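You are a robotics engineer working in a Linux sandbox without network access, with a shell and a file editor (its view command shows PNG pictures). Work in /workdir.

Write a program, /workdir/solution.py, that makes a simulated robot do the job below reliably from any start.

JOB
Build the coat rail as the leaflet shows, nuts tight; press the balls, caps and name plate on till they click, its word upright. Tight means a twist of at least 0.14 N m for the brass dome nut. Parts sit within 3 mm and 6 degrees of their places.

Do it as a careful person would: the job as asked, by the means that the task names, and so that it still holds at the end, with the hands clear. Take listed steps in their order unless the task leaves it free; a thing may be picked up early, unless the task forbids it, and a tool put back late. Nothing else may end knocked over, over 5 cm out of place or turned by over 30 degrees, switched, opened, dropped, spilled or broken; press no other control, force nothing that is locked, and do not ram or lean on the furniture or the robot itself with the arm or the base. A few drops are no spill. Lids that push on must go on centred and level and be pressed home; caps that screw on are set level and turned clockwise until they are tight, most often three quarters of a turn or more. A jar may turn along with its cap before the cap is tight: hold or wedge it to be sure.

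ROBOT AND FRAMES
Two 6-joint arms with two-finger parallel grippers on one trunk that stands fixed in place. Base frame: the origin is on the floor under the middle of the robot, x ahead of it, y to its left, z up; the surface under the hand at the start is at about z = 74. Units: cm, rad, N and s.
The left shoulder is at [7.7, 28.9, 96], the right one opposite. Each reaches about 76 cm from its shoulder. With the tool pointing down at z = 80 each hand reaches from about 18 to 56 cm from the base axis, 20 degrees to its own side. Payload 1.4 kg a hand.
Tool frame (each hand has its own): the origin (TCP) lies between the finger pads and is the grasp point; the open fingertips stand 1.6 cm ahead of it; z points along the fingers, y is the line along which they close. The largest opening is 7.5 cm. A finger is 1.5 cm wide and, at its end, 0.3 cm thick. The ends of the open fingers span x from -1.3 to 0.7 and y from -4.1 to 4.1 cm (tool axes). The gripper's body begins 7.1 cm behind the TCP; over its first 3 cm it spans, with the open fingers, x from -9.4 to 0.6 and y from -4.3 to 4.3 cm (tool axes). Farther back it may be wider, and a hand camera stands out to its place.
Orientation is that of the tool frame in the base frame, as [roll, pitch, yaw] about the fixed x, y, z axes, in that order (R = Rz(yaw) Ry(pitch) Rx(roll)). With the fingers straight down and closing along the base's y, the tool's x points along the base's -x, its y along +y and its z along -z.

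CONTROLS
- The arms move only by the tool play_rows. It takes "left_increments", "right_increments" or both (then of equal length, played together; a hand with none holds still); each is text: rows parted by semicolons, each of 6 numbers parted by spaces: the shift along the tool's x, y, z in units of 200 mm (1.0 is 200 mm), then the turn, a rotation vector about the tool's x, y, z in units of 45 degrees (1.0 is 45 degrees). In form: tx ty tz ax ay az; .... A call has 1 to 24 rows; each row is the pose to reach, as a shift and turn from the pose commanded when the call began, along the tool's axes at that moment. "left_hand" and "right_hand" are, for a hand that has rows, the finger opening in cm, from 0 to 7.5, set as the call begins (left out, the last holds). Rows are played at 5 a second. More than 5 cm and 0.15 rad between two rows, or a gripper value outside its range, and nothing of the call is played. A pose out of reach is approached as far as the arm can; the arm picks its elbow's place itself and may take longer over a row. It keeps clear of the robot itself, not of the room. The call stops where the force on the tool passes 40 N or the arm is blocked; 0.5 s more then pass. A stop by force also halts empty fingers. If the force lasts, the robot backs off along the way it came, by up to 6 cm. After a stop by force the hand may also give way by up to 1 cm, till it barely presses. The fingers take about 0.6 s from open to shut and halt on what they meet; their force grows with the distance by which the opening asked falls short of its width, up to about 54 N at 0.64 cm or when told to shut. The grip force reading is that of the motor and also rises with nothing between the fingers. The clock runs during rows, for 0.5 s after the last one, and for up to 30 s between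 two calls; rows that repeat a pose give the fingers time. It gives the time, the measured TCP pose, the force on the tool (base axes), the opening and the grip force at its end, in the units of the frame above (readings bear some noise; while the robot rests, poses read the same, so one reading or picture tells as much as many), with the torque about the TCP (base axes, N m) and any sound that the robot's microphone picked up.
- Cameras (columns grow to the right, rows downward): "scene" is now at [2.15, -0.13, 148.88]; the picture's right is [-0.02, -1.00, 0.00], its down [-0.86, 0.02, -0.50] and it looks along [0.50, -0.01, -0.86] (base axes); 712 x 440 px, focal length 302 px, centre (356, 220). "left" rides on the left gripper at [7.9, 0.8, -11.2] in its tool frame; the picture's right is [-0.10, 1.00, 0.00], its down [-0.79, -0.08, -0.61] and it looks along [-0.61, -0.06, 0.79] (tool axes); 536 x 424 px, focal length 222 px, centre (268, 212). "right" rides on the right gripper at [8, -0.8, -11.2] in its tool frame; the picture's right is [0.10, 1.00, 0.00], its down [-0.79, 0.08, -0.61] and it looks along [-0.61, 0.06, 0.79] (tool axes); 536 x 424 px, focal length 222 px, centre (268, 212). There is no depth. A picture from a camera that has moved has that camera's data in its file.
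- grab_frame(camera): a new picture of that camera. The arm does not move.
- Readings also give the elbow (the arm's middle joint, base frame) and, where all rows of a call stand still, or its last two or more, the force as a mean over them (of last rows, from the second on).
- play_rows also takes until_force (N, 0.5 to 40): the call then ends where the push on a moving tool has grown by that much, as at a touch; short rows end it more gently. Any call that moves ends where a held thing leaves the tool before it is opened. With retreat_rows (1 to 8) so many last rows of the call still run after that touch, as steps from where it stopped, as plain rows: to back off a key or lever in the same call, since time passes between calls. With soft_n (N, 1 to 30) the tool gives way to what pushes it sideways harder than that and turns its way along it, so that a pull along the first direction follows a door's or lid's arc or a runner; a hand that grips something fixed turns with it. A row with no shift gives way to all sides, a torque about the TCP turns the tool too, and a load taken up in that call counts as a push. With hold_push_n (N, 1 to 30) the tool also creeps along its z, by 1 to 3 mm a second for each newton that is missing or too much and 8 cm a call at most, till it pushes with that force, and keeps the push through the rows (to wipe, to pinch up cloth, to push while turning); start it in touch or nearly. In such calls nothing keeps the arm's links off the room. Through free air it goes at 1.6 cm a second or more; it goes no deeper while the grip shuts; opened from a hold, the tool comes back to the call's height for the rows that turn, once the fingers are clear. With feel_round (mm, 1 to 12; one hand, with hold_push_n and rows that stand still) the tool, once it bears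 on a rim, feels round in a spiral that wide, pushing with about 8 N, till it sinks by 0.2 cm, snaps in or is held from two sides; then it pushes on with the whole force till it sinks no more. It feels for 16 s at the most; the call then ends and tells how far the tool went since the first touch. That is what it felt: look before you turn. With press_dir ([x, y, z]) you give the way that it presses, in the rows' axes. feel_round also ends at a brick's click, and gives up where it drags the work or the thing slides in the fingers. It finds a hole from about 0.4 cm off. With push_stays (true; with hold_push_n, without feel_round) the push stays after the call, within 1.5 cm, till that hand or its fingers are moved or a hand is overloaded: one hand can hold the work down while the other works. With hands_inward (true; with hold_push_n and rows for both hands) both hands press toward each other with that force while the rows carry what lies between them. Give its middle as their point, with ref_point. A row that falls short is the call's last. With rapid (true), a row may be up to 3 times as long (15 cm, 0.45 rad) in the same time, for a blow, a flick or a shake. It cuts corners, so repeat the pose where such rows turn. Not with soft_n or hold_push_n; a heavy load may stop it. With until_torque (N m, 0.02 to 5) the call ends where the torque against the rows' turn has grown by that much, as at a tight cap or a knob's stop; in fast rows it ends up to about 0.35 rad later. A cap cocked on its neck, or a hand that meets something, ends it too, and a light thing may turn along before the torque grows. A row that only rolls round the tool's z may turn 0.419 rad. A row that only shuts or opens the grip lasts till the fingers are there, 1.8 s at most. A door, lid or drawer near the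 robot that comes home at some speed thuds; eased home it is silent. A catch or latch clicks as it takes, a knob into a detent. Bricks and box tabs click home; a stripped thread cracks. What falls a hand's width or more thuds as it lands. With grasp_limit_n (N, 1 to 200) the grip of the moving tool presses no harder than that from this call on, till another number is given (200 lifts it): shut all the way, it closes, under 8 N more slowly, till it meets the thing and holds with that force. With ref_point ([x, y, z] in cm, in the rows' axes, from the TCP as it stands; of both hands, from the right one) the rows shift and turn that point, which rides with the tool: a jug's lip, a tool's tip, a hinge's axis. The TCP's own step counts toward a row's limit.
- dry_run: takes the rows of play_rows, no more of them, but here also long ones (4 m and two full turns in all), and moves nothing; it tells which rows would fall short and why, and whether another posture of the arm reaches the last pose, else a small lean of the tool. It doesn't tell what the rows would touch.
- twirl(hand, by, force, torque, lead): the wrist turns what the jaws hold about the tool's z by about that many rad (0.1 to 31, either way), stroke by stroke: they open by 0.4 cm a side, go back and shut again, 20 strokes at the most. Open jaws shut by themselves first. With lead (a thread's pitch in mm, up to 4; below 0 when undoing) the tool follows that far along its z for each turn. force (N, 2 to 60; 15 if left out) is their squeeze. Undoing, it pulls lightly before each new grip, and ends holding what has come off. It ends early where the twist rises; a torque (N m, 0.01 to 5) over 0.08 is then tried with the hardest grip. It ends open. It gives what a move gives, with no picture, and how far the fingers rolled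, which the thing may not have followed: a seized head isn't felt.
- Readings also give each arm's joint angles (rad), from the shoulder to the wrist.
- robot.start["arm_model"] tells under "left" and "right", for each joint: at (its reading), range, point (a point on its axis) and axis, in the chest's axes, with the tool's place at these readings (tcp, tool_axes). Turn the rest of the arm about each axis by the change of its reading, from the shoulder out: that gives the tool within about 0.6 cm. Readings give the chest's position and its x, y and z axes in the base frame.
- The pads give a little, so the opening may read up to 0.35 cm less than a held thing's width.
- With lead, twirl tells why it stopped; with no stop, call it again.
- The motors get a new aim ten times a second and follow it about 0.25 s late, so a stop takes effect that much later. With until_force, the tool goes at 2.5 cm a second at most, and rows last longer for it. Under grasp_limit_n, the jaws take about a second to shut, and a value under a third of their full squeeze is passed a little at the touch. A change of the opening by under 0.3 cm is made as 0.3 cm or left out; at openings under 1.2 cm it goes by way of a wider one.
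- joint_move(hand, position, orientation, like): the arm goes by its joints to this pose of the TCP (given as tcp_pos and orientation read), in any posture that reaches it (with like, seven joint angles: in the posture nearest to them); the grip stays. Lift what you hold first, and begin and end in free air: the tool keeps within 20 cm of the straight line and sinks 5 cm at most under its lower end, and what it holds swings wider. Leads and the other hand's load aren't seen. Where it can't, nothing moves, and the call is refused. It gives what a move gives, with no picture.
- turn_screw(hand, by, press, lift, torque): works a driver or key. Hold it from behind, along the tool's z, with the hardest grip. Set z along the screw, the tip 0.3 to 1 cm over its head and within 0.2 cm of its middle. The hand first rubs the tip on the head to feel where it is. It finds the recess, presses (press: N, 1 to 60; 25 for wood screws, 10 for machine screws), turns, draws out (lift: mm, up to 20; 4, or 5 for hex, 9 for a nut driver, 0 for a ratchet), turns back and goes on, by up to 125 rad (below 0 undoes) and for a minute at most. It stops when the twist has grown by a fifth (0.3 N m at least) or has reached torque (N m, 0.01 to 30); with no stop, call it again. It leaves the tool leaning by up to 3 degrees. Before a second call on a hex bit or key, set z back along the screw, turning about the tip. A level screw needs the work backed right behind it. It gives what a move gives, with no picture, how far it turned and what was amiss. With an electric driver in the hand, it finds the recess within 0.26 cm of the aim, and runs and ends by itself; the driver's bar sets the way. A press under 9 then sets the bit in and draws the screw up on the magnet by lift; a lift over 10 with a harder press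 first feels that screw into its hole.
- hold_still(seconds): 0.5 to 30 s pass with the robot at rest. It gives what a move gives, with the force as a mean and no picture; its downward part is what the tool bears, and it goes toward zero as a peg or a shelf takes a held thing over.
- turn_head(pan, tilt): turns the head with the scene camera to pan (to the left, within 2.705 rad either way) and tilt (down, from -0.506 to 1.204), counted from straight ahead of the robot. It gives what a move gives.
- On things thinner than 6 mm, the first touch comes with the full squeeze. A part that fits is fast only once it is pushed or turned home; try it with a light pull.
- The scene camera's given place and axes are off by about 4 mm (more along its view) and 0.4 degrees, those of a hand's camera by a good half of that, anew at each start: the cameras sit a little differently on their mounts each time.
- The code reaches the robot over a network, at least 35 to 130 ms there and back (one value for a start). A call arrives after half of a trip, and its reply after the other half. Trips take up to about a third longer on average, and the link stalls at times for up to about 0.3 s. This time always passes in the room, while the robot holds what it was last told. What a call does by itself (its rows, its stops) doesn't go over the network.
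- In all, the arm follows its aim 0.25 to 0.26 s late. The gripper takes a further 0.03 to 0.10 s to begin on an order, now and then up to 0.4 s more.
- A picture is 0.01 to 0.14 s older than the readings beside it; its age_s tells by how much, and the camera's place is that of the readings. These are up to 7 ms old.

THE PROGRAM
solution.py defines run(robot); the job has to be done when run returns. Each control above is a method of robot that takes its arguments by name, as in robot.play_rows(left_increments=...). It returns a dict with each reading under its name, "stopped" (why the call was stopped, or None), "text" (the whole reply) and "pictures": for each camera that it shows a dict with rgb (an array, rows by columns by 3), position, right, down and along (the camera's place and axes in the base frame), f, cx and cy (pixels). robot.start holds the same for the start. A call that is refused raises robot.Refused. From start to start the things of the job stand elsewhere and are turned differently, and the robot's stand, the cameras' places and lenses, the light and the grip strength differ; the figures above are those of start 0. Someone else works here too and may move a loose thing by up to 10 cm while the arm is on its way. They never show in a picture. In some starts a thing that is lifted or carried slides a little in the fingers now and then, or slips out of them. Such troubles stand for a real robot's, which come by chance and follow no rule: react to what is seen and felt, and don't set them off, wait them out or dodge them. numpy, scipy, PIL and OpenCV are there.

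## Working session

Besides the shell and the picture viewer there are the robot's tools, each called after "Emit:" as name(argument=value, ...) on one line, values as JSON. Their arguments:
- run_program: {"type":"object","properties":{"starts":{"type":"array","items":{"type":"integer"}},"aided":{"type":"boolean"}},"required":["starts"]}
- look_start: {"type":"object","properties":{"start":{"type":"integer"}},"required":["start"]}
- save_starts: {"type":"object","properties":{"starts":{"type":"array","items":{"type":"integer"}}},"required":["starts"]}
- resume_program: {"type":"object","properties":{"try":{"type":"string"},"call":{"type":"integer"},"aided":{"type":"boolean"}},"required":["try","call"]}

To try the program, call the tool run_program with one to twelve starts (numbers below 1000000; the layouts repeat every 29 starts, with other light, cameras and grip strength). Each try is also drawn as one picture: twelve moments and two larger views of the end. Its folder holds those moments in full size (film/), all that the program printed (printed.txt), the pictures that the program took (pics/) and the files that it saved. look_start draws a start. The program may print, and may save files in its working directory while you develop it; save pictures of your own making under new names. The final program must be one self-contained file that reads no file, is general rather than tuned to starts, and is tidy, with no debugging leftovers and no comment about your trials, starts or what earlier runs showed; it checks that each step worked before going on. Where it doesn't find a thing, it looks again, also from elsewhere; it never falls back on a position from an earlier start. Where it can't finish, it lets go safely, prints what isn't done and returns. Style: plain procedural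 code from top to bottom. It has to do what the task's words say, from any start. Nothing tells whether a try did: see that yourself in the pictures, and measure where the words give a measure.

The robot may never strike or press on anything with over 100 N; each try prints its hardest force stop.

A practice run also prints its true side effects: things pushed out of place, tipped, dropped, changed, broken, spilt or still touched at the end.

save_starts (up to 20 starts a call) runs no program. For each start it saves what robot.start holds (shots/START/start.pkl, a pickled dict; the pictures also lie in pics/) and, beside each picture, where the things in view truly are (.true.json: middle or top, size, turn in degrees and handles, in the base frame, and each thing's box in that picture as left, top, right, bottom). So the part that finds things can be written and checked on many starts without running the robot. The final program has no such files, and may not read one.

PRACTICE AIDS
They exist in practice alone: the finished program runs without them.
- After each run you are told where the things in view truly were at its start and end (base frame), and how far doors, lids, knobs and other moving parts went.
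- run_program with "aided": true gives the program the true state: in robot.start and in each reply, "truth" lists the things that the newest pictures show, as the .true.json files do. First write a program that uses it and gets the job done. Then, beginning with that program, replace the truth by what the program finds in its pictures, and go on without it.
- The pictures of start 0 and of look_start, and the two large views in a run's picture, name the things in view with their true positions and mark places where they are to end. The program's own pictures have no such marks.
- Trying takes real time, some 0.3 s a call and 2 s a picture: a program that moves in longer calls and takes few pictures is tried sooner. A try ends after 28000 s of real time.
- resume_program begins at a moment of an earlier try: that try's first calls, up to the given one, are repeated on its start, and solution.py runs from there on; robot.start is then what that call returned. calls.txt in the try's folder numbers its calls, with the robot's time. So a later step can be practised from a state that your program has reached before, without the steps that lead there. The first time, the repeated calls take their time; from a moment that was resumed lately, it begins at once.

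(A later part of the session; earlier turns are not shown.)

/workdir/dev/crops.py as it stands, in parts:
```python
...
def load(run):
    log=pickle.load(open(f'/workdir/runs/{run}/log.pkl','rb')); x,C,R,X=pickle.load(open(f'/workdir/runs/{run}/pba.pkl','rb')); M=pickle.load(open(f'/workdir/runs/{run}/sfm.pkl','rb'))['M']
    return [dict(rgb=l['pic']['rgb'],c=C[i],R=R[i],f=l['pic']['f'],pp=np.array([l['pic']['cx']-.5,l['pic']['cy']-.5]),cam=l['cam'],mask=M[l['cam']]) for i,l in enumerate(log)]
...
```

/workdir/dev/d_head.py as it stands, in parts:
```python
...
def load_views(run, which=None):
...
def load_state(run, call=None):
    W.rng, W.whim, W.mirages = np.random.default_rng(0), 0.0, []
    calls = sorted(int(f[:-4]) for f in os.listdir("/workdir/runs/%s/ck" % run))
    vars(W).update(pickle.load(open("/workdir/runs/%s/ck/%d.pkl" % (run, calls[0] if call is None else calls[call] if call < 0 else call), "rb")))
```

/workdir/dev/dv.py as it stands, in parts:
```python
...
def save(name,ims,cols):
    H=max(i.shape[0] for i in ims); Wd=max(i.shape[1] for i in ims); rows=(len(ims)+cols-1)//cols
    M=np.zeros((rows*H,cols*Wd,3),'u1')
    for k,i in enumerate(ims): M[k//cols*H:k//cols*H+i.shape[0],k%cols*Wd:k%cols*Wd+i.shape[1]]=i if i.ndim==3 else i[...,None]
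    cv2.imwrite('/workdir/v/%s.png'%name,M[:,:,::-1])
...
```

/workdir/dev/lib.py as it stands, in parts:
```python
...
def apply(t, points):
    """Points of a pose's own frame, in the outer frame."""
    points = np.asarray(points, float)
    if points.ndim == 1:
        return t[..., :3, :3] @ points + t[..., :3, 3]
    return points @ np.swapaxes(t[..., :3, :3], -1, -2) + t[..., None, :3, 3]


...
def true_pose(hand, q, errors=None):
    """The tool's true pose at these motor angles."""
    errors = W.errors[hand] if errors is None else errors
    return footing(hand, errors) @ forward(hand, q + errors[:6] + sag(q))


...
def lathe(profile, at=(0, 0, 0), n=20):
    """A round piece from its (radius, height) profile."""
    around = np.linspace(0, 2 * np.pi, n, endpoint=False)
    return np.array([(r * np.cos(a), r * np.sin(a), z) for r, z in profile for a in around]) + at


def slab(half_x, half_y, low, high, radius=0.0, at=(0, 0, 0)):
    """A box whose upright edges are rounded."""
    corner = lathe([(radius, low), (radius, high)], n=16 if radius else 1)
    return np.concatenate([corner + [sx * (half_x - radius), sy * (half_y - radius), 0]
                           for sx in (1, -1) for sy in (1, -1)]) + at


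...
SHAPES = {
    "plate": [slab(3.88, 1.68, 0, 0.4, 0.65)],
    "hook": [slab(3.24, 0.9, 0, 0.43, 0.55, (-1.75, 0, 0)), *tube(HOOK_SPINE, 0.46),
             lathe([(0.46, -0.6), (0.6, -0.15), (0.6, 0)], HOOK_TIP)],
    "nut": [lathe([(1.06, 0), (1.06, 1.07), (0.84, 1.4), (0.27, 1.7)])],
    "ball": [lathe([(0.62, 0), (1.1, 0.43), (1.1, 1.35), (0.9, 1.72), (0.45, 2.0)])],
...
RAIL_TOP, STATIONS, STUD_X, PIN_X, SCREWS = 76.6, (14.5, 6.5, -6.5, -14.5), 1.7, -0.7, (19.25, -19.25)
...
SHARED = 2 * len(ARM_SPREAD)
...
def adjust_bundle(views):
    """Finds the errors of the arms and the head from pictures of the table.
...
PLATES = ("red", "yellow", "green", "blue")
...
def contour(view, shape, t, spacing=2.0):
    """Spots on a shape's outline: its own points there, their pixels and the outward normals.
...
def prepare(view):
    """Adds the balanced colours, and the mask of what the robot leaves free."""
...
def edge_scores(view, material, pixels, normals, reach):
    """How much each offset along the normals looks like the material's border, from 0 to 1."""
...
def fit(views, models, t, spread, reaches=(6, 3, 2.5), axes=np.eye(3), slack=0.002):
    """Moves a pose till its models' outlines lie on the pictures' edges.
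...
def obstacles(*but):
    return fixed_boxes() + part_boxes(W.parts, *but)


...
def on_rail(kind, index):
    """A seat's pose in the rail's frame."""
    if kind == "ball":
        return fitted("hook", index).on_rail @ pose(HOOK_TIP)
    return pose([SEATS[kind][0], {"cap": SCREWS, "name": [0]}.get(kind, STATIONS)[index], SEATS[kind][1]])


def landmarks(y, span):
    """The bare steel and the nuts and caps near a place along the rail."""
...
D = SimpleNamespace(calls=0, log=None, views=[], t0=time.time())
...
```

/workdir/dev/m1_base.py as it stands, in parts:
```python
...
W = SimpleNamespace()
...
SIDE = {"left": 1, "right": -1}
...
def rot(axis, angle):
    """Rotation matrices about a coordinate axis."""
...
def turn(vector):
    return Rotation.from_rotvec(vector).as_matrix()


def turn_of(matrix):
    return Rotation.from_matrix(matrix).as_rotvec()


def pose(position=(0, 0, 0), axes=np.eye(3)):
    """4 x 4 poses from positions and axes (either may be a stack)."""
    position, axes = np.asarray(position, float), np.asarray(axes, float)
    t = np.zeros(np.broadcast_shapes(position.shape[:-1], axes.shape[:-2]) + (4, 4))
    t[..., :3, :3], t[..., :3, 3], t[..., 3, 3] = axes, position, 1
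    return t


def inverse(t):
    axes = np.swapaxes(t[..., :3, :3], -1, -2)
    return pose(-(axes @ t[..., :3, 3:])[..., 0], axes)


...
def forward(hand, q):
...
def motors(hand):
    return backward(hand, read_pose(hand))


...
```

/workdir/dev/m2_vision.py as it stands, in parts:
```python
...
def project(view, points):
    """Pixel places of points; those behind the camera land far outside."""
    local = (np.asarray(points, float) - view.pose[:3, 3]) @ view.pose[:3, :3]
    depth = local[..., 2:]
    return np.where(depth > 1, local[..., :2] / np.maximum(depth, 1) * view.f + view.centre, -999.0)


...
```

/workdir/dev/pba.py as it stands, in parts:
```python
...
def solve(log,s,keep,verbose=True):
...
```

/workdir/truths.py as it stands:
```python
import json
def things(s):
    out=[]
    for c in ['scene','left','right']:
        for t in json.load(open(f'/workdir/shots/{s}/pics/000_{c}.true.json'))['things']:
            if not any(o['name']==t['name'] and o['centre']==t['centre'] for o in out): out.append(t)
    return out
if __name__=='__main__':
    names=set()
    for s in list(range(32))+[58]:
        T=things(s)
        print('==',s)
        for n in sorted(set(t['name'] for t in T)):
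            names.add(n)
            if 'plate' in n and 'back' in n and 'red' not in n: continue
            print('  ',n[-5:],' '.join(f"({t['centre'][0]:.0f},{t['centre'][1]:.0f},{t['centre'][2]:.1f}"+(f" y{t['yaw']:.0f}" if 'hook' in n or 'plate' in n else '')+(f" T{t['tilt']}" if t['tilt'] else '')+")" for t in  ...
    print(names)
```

```bash
cd /workdir/dev; export OMP_NUM_THREADS=1 OPENBLAS_NUM_THREADS=1; sed -n '88,97p;108,112p;136,143p' ../runs/024_start3/log.txt | grep -v "lower\|held" | cut -c1-150; cat >> dv.py <<'E'
def views_between(run,a,b):
    V=load_views(run); return [v for v in V if a<int(os.path.basename(v.file).split('_')[0])<=b]
def over_img(v,models,t,sc=2,box=(0,20,536,300)):
    im=cv2.resize((255*(v.rgb/255.)**.75).astype('u1'),None,fx=sc,fy=sc,interpolation=cv2.INTER_CUBIC)
    for m,sh in models:
        for p in contour(v,sh,t,1.5)[1]: cv2.circle(im,tuple(np.round((p+.5)*sc-.5).astype(int)),0,(0,255,255),1)
    return im[int(box[1]*sc):int(box[3]*sc),int(box[0]*sc):int(box[2]*sc)]
E
ls ../runs/024_start3/pics | sed -n '70,74p'; ls ../runs/024_start3/ck; python -c "
from dv import *
V=load_views('024_start3'); print([(v.n,v.tag[:2]) for v in V[70:110]])"
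```

```text
[210 295]    rail [ 0.094 -0.309 -0.164] 0.003 [0.235 0.537 0.148] [-2.021 -4.693  6.517]
[231 332]    rail [ 0.453 -0.042  0.371] -0.012 [0.102 0.508 0.027] [ 0.805 -0.007 -0.144]
[231 332] TROUBLE the rail cannot be made out
[287 408]    rail [-0.191 -0.007 -0.093] 0.003 [0.229 0.342 0.451] [-0.822 -1.611  1.634]
[287 408] check plate 3 [ 0.381  0.077 -0.193] [-0.014 -0.006  0.003] [0.701 0.494 0.387]
085_scene.png
086_scene.json
086_scene.png
089_left.json
089_left.png
115.pkl
141.pkl
160.pkl
190.pkl
210.pkl
268.pkl
298.pkl
344.pkl
435.pkl
448.pkl
514.pkl
529.pkl
556.pkl
583.pkl
584.pkl
96.pkl
[(70, 'si'), (71, 'ho'), (72, 'ho'), (73, 'ho'), (74, 'ho'), (75, 'do'), (76, 'ch'), (77, 'ch'), (78, 'ch'), (79, 'ch'), (80, 'ex'), (81, 'ex'), (82, 'ex'), (83, 'ov'), (84, 'li'), (85, 'si'), (86, 'si'), (87, 'si'), (88, 'si'), (89, 'ex'), (90, 'ex'), (91, 'ex'), (92, 'ov'), (93, 'li'), (94, 'si'), (95, 'si'), (96, 'si'), (97, 'ho'), (98, 'ho'), (99, 'do'), (100, 'ch'), (101, 'ch'), (102, 'ch'), (103, 'ch'), (104, 'ex'), (105, 'ex'), (106, 'ex'), (107, 'ex'), (108, 'ex'), (109, 'ex')]
```

```bash
cd /workdir/dev; export OMP_NUM_THREADS=1 OPENBLAS_NUM_THREADS=1; python -c "
from dv import *
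V=load_views('024_start3',[76,77,78,85,86,87]); load_state('024_start3',160)
ims=[over_img(prepare(v),landmarks(0,30),W.rail,1,(0,0,536,424)) for v in V]
save('a',ims,3)"
```

```text
(no output)
```

View /workdir/v/a.png

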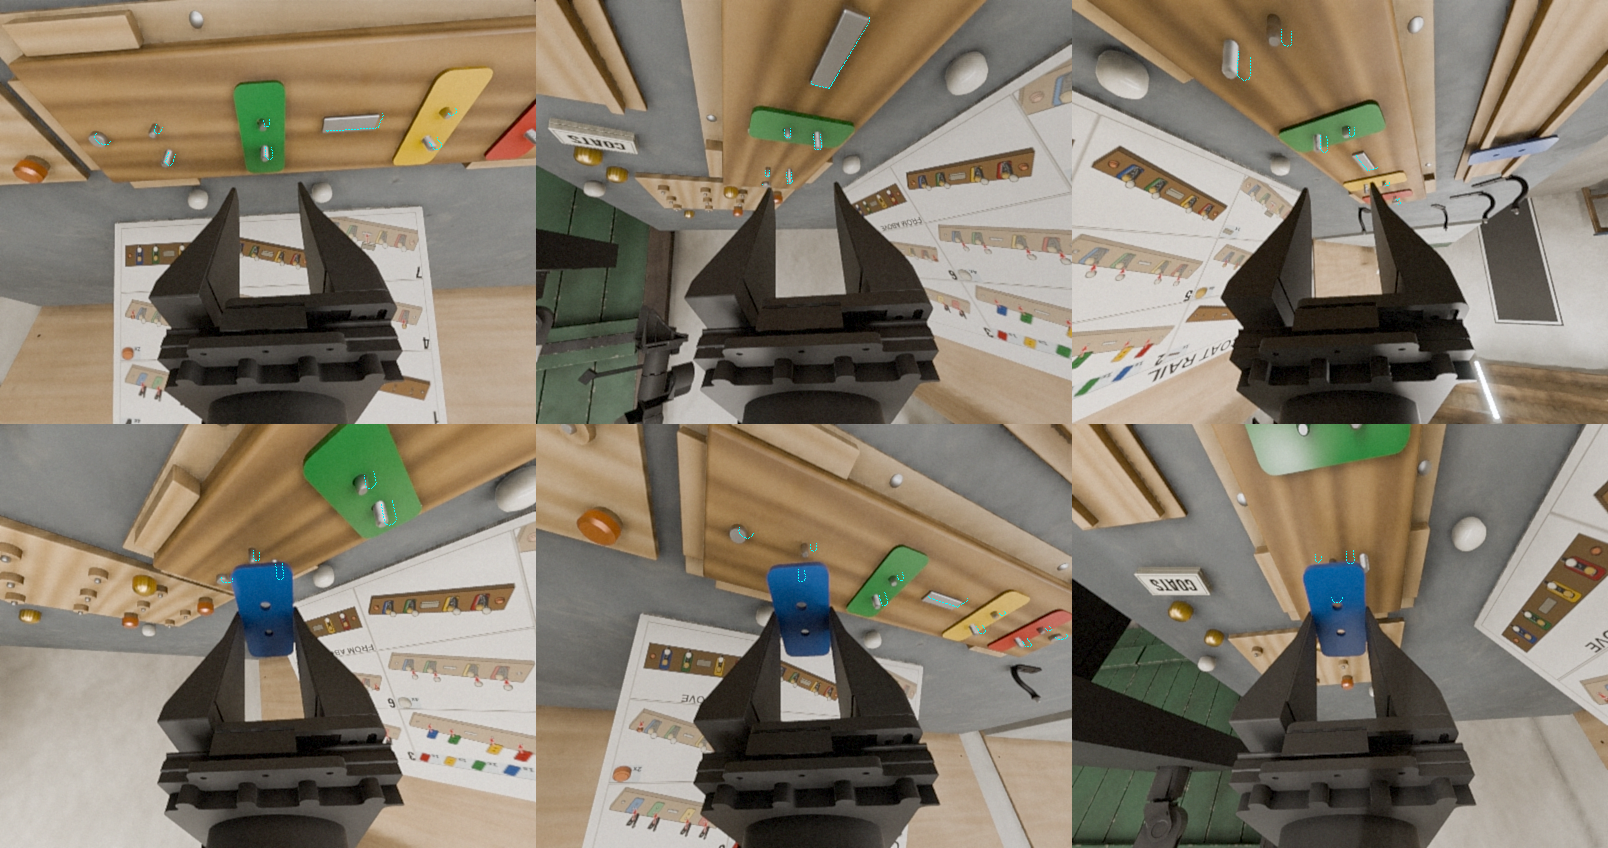

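```bash
cd /workdir/dev; export OMP_NUM_THREADS=1 OPENBLAS_NUM_THREADS=1; cat > t15.py <<'E'
from dv import *
import lib
run=sys.argv[1]
V=load_views(run); load_state(run); lib.note=lambda *a:None
e0=W.errors['left'].copy()
extra=[v for v in V[33:135] if v.camera=='left' and v.tag in('examine','check')][:45]
views=[prepare(V[0])]+V[1:33]+extra
print(adjust_bundle(views)); print(e0); print(W.errors['left']); 
own=D.x[SHARED:].reshape(-1,6)
for v,o in list(zip(views,own))[33:]:
    p=apply(v.tool,[2,0,6]); d=apply(true_pose('left',v.q),[2,0,6])-p
    if abs(v.q[4])>.5 or v.n%4==0: print(v.n,v.q.round(2),(o*1e3).round(1),d.round(2))
E
python t15.py 024_start3
```

```text
Traceback (most recent call last):
  File "/workdir/dev/t15.py", line 8, in <module>
    print(adjust_bundle(views)); print(e0); print(W.errors['left']);
          ~~~~~~~~~~~~~^^^^^^^
  File "/workdir/dev/lib.py", line 541, in adjust_bundle
    poses, slopes = pose_slopes(views, x)
                    ~~~~~~~~~~~^^^^^^^^^^
  File "/workdir/dev/lib.py", line 516, in pose_slopes
    spin = turn_of(moved[:, :3, :3] @ np.swapaxes(poses[:, :3, :3], 1, 2))
  File "/workdir/dev/lib.py", line 50, in turn_of
    return Rotation.from_matrix(matrix).as_rotvec()
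           ~~~~~~~~~~~~~~~~~~~~^^^^^^^^
  File "scipy/spatial/transform/_rotation.pyx", line 1143, in scipy.spatial.transform._rotation.Rotation.from_matrix
ValueError: Non-positive determinant (left-handed or null coordinate frame) in rotation matrix 31: [[0. 0. 0.]
 [0. 0. 0.]
 [0. 0. 0.]].
```

```bash
cd /workdir/dev; export OMP_NUM_THREADS=1 OPENBLAS_NUM_THREADS=1; sed -i "s/+V\[1:33\]+extra/+[v for v in V[1:33] if v.camera!='scene']+extra/; s/\[33:\]:/[31:]:/" t15.py; python t15.py 024_start3
```

```text
True
[ 0.001 -0.02   0.001 -0.138  0.006 -0.068 -0.052  0.073  0.336 -0.001 -0.001 -0.001 -2.724  0.206 -0.086 -0.001  0.002]
[-0.    -0.012 -0.003 -0.142  0.009 -0.069  0.076  0.049  0.5   -0.001 -0.    -0.001 -2.576  0.58   0.236 -0.001 -0.001]
35 [0.14 0.21 2.39 0.38 0.63 1.14] [0. 0. 0. 0. 0. 0.] [0.32 0.29 0.33]
44 [0.19 0.82 1.26 0.92 0.08 0.34] [-1.6  0.4  0.2  0.1  0.3 -0.5] [0.33 0.26 0.22]
45 [ 0.01  0.65  1.64  0.63 -0.62 -0.9 ] [ 0.3 -0.  -0.  -0.1  0.  -0.1] [0.34 0.25 0.23]
46 [0.39 0.99 1.01 1.38 0.69 1.78] [ 0.   0.3  0.2  0.2 -0.2 -0.1] [0.32 0.29 0.23]
48 [ 0.61  0.72  1.65  1.1   0.23 -0.83] [-4.   0.2  0.1  0.1  0.2 -0.1] [0.35 0.34 0.24]
49 [ 0.02  0.26  2.32  0.42 -0.65 -1.04] [0. 0. 0. 0. 0. 0.] [0.35 0.27 0.27]
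50 [0.56 0.23 2.36 0.35 0.62 1.09] [0. 0. 0. 0. 0. 0.] [0.35 0.34 0.33]
60 [0.23 0.75 1.44 0.95 0.68 1.4 ] [-1.   0.2  0.3  0.4 -0.2  0.2] [0.31 0.27 0.26]
61 [-0.18  0.76  1.43  0.96 -0.7  -1.29] [ 1.3  0.2  0.3  0.3  0.2 -0.3] [0.3  0.23 0.2 ]
64 [-0.44  0.22  2.3   0.36 -0.3  -0.55] [ 1.7  0.3  0.4  0.6 -0.   0. ] [0.28 0.22 0.28]
65 [-0.08  0.26  2.33  0.41  0.64  1.16] [0. 0. 0. 0. 0. 0.] [0.29 0.26 0.31]
76 [-0.26  0.85  1.21  0.95 -0.09 -0.21] [ 1.9  0.5  0.6  1.1  0.1 -0.2] [0.27 0.22 0.2 ]
77 [-0.07  0.67  1.61  0.64  0.6   1.03] [0. 0. 0. 0. 0. 0.] [0.27 0.24 0.26]
78 [-0.45  1.02  0.94  1.42 -0.7  -1.65] [0. 0. 0. 0. 0. 0.] [0.23 0.23 0.15]
80 [ 0.47  0.88  1.5   1.26  0.35 -0.69] [-2.3 -0.1  0.   0.2  0.3  0.1] [0.32 0.32 0.22]
82 [0.36 0.19 2.41 0.36 0.63 1.13] [0. 0. 0. 0. 0. 0.] [0.34 0.31 0.34]
100 [-0.41  0.98  0.93  1.08 -0.09 -0.2 ] [-4.  -0.2  1.8  6.  -4.7 -1.6] [0.23 0.21 0.18]
101 [-0.24  0.77  1.43  0.71  0.6   1.03] [0. 0. 0. 0. 0. 0.] [0.24 0.23 0.24]
102 [-0.59  0.92  1.13  1.06 -0.68 -1.23] [ 0.3  0.2  0.2  0.5 -0.2  0.5] [0.22 0.21 0.16]
104 [-0.22  0.93  1.13  1.08  0.69  1.42] [0. 0. 0. 0. 0. 0.] [0.24 0.24 0.22]
106 [-0.59  0.91  1.18  1.03 -0.69 -1.24] [ 0.4 -0.1  0.1  0.3 -0.1  0.1] [0.22 0.21 0.16]
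108 [0.55 1.08 0.88 0.74 0.4  0.62] [0. 0. 0. 0. 0. 0.] [0.33 0.28 0.24]
115 [ 0.36  1.    0.95  0.96 -0.62 -0.9 ] [0. 0. 0. 0. 0. 0.] [0.36 0.29 0.19]
126 [ 0.01  0.68  1.56  0.66 -0.61 -0.89] [ 0.3 -0.   0.   0.   0.  -0.1] [0.34 0.25 0.22]
130 [-0.04  0.57  1.9   0.46 -0.63 -0.93] [0. 0. 0. 0. 0. 0.] [0.33 0.25 0.24]
```

```bash
cd /workdir/dev; export OMP_NUM_THREADS=1 OPENBLAS_NUM_THREADS=1; cat > t16.py <<'E'
from dv import *
run=sys.argv[1]; R=pose([float(sys.argv[2])-.5,float(sys.argv[3]),76.6],rot(2,float(sys.argv[4])))
V=load_views(run); load_state(run); ims=[]; n=0; last=''
for v in V:
    if v.tag=='check' and last!='check': n+=1
    last=v.tag
    if v.tag=='check' and v.camera=='left' and n<=4:
        W.fitted=[SimpleNamespace(kind='plate',index=k,on_rail=on_rail('plate',k)) for k in range(n)]
        m=landmarks(0,30)+[(PLATES[k],[apply(on_rail('plate',k),SHAPES['plate'][0])]) for k in range(n)]
        prepare(v); t,q=fit([v],m,R,[.4,.4,.4,.01,.01,.01],(16,12,8,5,3,2.5,2.5),slack=0)
        c=apply(R,[.5,STATIONS[n-1],0]); e=t@inverse(R)
        print(v.n,v.q.round(2),'seat',(apply(e,c)-c).round(2),'rot',(turn_of(e[:3,:3])*1e3).round(0),q.round(2))
        ims.append(over_img(v,m,t,1,(0,0,536,230)))
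save('a',ims,3)
E
python t16.py 024_start3 49.6 25 0;  python t16.py 024_start1 54.68 19.9 0.002
```

```text
44 [0.19 0.82 1.26 0.92 0.08 0.34] seat [ 0.74 -0.    0.14] rot [ 1. 24.  1.] [0.64]
45 [ 0.01  0.65  1.64  0.63 -0.62 -0.9 ] seat [ 0.71 -0.21 -0.04] rot [-4.  9.  8.] [0.48]
46 [0.39 0.99 1.01 1.38 0.69 1.78] seat [0.76 0.09 0.09] rot [10.  1.  4.] [0.58]
59 [ 0.03  0.78  1.33  0.88 -0.01  0.06] seat [ 0.74 -0.06  0.14] rot [ 1. 17.  6.] [0.54]
60 [0.23 0.75 1.44 0.95 0.68 1.4 ] seat [0.72 0.01 0.04] rot [ 0. -1.  2.] [0.6]
61 [-0.18  0.76  1.43  0.96 -0.7  -1.29] seat [ 0.74 -0.3   0.04] rot [-5. -6. -3.] [0.48]
76 [-0.26  0.85  1.21  0.95 -0.09 -0.21] seat [ 0.82 -0.46  0.21] rot [-2.  3.  1.] [0.58]
77 [-0.07  0.67  1.61  0.64  0.6   1.03] seat [ 0.76 -0.21 -0.05] rot [10.  1.  5.] [0.63]
78 [-0.45  1.02  0.94  1.42 -0.7  -1.65] seat [ 1.03 -0.57  0.18] rot [-3.  1.  1.] [0.46]
100 [-0.41  0.98  0.93  1.08 -0.09 -0.2 ] seat [ 1.17 -0.4   0.16] rot [-3. 13.  6.] [0.68]
101 [-0.24  0.77  1.43  0.71  0.6   1.03] seat [ 0.86 -0.26 -0.02] rot [ 9. -5. 14.] [0.64]
102 [-0.59  0.92  1.13  1.06 -0.68 -1.23] seat [ 0.95 -0.4   0.04] rot [-1. -4.  4.] [0.48]
44 [ 0.09  0.79  1.29  0.72 -0.02 -0.  ] seat [-0.1  -0.06 -0.07] rot [ 0. 27. -3.] [0.63]
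45 [0.28 0.77 1.39 0.79 0.66 1.33] seat [-0.06 -0.09 -0.22] rot [-2.  4. -7.] [0.57]
46 [-0.11  0.78  1.37  0.81 -0.71 -1.36] seat [-0.08 -0.23 -0.22] rot [-9.  5. -3.] [0.47]
59 [-0.08  0.81  1.26  0.74 -0.03 -0.02] seat [-0.13 -0.22 -0.04] rot [-5. 12. -7.] [0.58]
60 [0.12 0.77 1.37 0.8  0.67 1.33] seat [-0.11  0.02 -0.14] rot [-5.  9. -2.] [0.62]
61 [-0.28  0.77  1.39  0.8  -0.7  -1.36] seat [ 0.02  0.11 -0.3 ] rot [ 1. -9. -5.] [0.45]
81 [-0.34  0.92  1.05  0.85 -0.11 -0.31] seat [-0.17 -0.19 -0.04] rot [-4.  4. -4.] [0.57]
82 [-0.17  0.72  1.5   0.49  0.57  0.92] seat [-0.1  -0.13 -0.13] rot [4. 5. 1.] [0.63]
83 [-0.53  1.14  0.69  1.38 -0.71 -1.74] seat [ 0.02 -0.23 -0.14] rot [-1.  0. -2.] [0.46]
98 [-0.49  1.15  0.61  1.06 -0.11 -0.32] seat [-0.04 -0.11 -0.01] rot [-5. 22.  2.] [0.7]
99 [-0.33  0.83  1.29  0.57  0.58  0.91] seat [-0.12 -0.06 -0.04] rot [-5.  4.  3.] [0.68]
100 [-0.66  1.06  0.86  1.03 -0.7  -1.34] seat [-0.04 -0.05 -0.22] rot [2. 0. 0.] [0.48]
```

```bash
cd /workdir/dev; export OMP_NUM_THREADS=1 OPENBLAS_NUM_THREADS=1; cat > t17.py <<'E'
from dv import *
E=[];Q=[];H=[]
for run in ['023_start%d'%s for s in range(10)]+['024_start1','024_start3']:
    load_state(run); s=run.split('start')[1]; st=pickle.load(open('/workdir/shots/%s/start.pkl'%s,'rb')); W.reply=st
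    for h in SIDE:
        e=W.errors[h]; q=motors(h); E.append(e); Q.append(q); H.append(h)
        if h=='left' or s in '03': print(run[2:],h[0],(e[:6]*1e3).round(0),e[6:9].round(2),e[12:15].round(2),(e[15:]*1e3).round(0),'start err',(true_pose(h,q)-forward(h,q))[:3,3].round(2))
E=np.array(E)
for h in SIDE:
    k=[i for i in range(len(H)) if H[i]==h]
    def res(x): return np.concatenate([(true_pose(h,x[:6],E[i])-forward(h,x[:6]))[:3,3]-x[6:] for i in k])
    r=least_squares(lambda x:np.r_[res(x),.3*(x[:6]-[0,.5,1.5,1,0,0])],np.r_[0,.5,1.5,1,0,0,0,0,0]); print(h,r.x.round(2),forward(h,r.x[:6])[:3,3].round(0),res(r.x).reshape(-1,3).std(0).round(2),E[k,12:15].std(0).round(2))
E
python t17.py
```

```text
3_start0 l [  2.  -3.   3.  30. -11.  10.] [-0.14 -0.28  0.44] [ 1.05  0.   -0.27] [ 1. -8.] start err [ 0.42  0.77 -0.14]
3_start0 r [ -1.  -6.  -1. -65. -15. -40.] [ 0.07 -0.04 -0.14] [-1.18  0.1   0.14] [-5. -2.] start err [-0.04  0.87 -0.  ]
3_start1 l [ 2. -3. 15. 21. 18. 11.] [-0.04  0.05  0.13] [ 0.89 -0.03 -0.02] [ 1. -7.] start err [-0.12  0.   -0.05]
3_start2 l [ -1.  -6.  -8.   2.  -7. -34.] [-0.24 -0.15  0.02] [-0.23  0.12 -0.3 ] [-3.  1.] start err [-0.18  0.07 -0.07]
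3_start3 l [   1.  -12.    6. -147.    6.  -67.] [-0.02  0.06  0.42] [-2.66  0.37  0.08] [ 0. -5.] start err [ 0.21 -1.49 -0.03]
3_start3 r [ -5.  -5.   1. -16.  -9. -15.] [-0.12 -0.18  0.04] [ 0.41 -0.07 -0.29] [3. 2.] start err [ 0.59  0.05 -0.31]
3_start4 l [ -8.  -2.  -3.  40. -29.  15.] [-0.13  0.13 -0.16] [0.87 0.09 0.05] [-1.  4.] start err [-0.05  0.64  0.17]
3_start5 l [ 6. -4.  3. 59. 29. 17.] [-0.16 -0.16  0.02] [ 1.95  0.09 -0.37] [ 0. -3.] start err [ 0.49  0.83 -0.06]
3_start6 l [  7.  -6.   2.  15.  15. -33.] [-0.19 -0.14  0.23] [ 0.1   0.34 -0.04] [-3.  3.] start err [-0.44  0.15 -0.02]
3_start7 l [ 3. -2. -0. 14. 12. 26.] [-0.11  0.06 -0.12] [ 0.51  0.07 -0.23] [-0. -2.] start err [ 0.03  0.27 -0.13]
3_start8 l [ -1.  -7.  -3. -15. -26. -14.] [-0.02 -0.13 -0.16] [-0.85 -0.18 -0.03] [-2.  2.] start err [-0.49  0.1   0.02]
3_start9 l [ 2. -3.  3. -1. -4. 35.] [-0.08 -0.21  0.14] [ 0.54 -0.24  0.01] [ 1. -2.] start err [ 0.51  0.08 -0.15]
4_start1 l [ 0.  1.  9. 23. 18.  9.] [ 0.02 -0.01  0.24] [0.94 0.19 0.02] [-1. -6.] start err [ 0.01  0.15 -0.01]
4_start3 l [   1.  -20.    1. -138.    6.  -68.] [-0.05  0.07  0.34] [-2.72  0.21 -0.09] [-1.  2.] start err [ 0.07 -1.58  0.01]
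4_start3 r [ -5.  -7.  -5.  -7. -11. -15.] [-0.1  -0.18  0.04] [ 0.41 -0.18 -0.16] [-0.  6.] start err [ 0.52 -0.08 -0.13]
left [ 0.    0.21  1.67  1.29  0.47 -0.45  0.07  0.12 -0.02] [34. 21. 99.] [0.29 0.15 0.13] [1.39 0.17 0.15]
right [ 0.14  0.84  1.77  0.63  0.77  0.69  0.09 -0.01 -0.13] [ 41. -35.  75.] [0.33 0.12 0.15] [1.01 0.15 0.18]
```

```bash
cd /workdir/dev; export OMP_NUM_THREADS=1 OPENBLAS_NUM_THREADS=1
cat >> shp.py <<'E'
def fit_multi(items, x, sig, reach=(4,2.5,2.5,2.5), own=[.12]*3+[.004]*3):
    """items: (view, pose, build) ; build(x)->models ; each view has its own small pose error"""
    nx=len(x); x=np.r_[x,np.zeros(6*len(items))]; x0=x.copy(); sig=np.r_[sig,np.tile(own,len(items))]
    for r in reach:
        Js,Ss=[],[]
        for iv,(v,T,build) in enumerate(items):
            o=x[nx+6*iv:nx+6*iv+6]; T=T@pose(o[:3],turn(o[3:])); base=build(x[:nx]); cols=[build(x[:nx]+1e-3*e) for e in np.eye(nx)]
            for m,(mat,shape) in enumerate(base):
                sh=[np.concatenate([p[:,:3],p[:,3:] if p.shape[1]>3 else np.ones((len(p),1))]+[(c[m][1][i]-p)[:,:3]/1e-3 for c in cols],1) for i,p in enumerate(shape)]
                P,px,n=contour(v,sh,T,1.5); k=P[:,3]>.15
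                if not k.any(): continue
                P,px,n=P[k],px[k],n[k]; D3=np.zeros((len(P),nx+6,3)); D3[:,:nx]=P[:,4:].reshape(len(P),-1,3); D3[:,nx:nx+3]=np.eye(3); D3[:,nx+3:]=np.cross(np.eye(3),P[:,None,:3])
                j=((project(v,apply(T,(P[:,None,:3]+1e-4*D3).reshape(-1,3))).reshape(len(P),-1,2)-px[:,None])*n[:,None]).sum(-1)/1e-4
                J=np.zeros((len(P),len(x))); J[:,:nx]=j[:,:nx]; J[:,nx+6*iv:nx+6*iv+6]=j[:,nx:]; Js.append(J)
                off,S=edge_scores(v,mat,px,n,r); Ss.append(S)
        J,S=np.concatenate(Js),np.concatenate(Ss); d=np.zeros(len(x))
        for s in np.geomspace(r/2,max(r/6,.7),10):
            w=S*np.exp(-.5*((off-(J@d)[:,None])/s)**2)/s
            d=np.linalg.solve((J.T*w.sum(1))@J+np.diag(sig**-2),J.T@(w@off)+(x0-x)/sig**2)
        x=x+d
    return x[:nx],[T@pose(o[:3],turn(o[3:])) for (v,T,b),o in zip(items,x[nx:].reshape(-1,6))]
E
cat > t18.py <<'E'
from dv import *
from shp import *
def cut(p,l): return np.c_[p[:,:2],np.maximum(p[:,2],l),p[:,2]>l]
def builder(n,c):
    def build(g):
        sx,px,y0,y1,sy,sr,sh,pr,ph,cr,ch,cx,cy,cz,lx,ly,lz,lr,lo,scx,clx=g; st=(y0,y1,-y1,-y0)
        S=[cut(lathe([(sr,0),(sr,sh-.1),(sr-.08,sh)],(sx,y,0)),.4*(k<n)) for k,y in enumerate(st)]+[cut(lathe([(pr,0),(pr,ph-.1),(pr-.08,ph)],(px,y,0)),.4*(k<n)) for k,y in enumerate(st)]+[cut(lathe([(cr,0),(cr,ch)],(scx,y,0)),0) for y in (sy,-sy)]+[cut(slab(cx,cy,0,cz,at=(clx,0,0)),0)]
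        M=[('steel',S)]+[(PLATES[k],[slab(lx,ly,0,lz,lr,(lo,st[k],0))]) for k in range(n)]
        return [(m,[p-np.r_[0,c,0,0][:p.shape[1]] for p in s]) for m,s in M]
    return build
g0=[1.7,-.7,14.5,6.5,19.25,.27,1.52,.21,.86,.48,.34,.55,1.94,.24,3.88,1.68,.4,.65,.5,0,0]; sig=np.full(21,.1); sig[[2,18]]=1e-3
names='sx px y0 y1 sy sr sh pr ph cr ch cx cy cz lx ly lz lr lo scx clx'.split(); ims=[]
for run,R in (('024_start1',pose([54.1,19.8,76.5])),('024_start3',pose([49.9,24.8,76.7]))):
    V=load_views(run); load_state(run); n=0; last=''; items=[]
    for v in V:
        if v.tag=='check' and last!='check': n+=1
        last=v.tag
        if v.tag=='check' and v.camera=='left' and n<=4:
            c=STATIONS[n-1]; b=builder(n,c); prepare(v); t,q=fit([v],b(g0),R@pose([0,c,0]),[.4,.4,.4,.002,.002,.01],(16,12,8,5,3,2.5,2.5),slack=0); items.append((v,t,b))
    g,Ts=fit_multi(items,g0,sig); print(' '.join('%s %.2f'%a for a in zip(names,g)))
    ims+=[over_img(v,b(g),T,3,(130,50,400,190)) for (v,_,b),T in list(zip(items,Ts))[3:5]]
save('a',ims,2)
E
python t18.py
```

```text
sx 1.72 px -0.69 y0 14.50 y1 6.53 sy 19.21 sr 0.30 sh 1.40 pr 0.21 ph 0.96 cr 0.53 ch 0.38 cx 0.55 cy 1.94 cz 0.25 lx 3.88 ly 1.69 lz 0.28 lr 0.71 lo 0.50 scx -0.10 clx -0.10
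sx 1.75 px -0.68 y0 14.50 y1 6.54 sy 19.23 sr 0.29 sh 1.48 pr 0.21 ph 1.04 cr 0.51 ch 0.44 cx 0.54 cy 1.95 cz 0.35 lx 3.88 ly 1.69 lz 0.34 lr 0.68 lo 0.50 scx -0.09 clx -0.08
```

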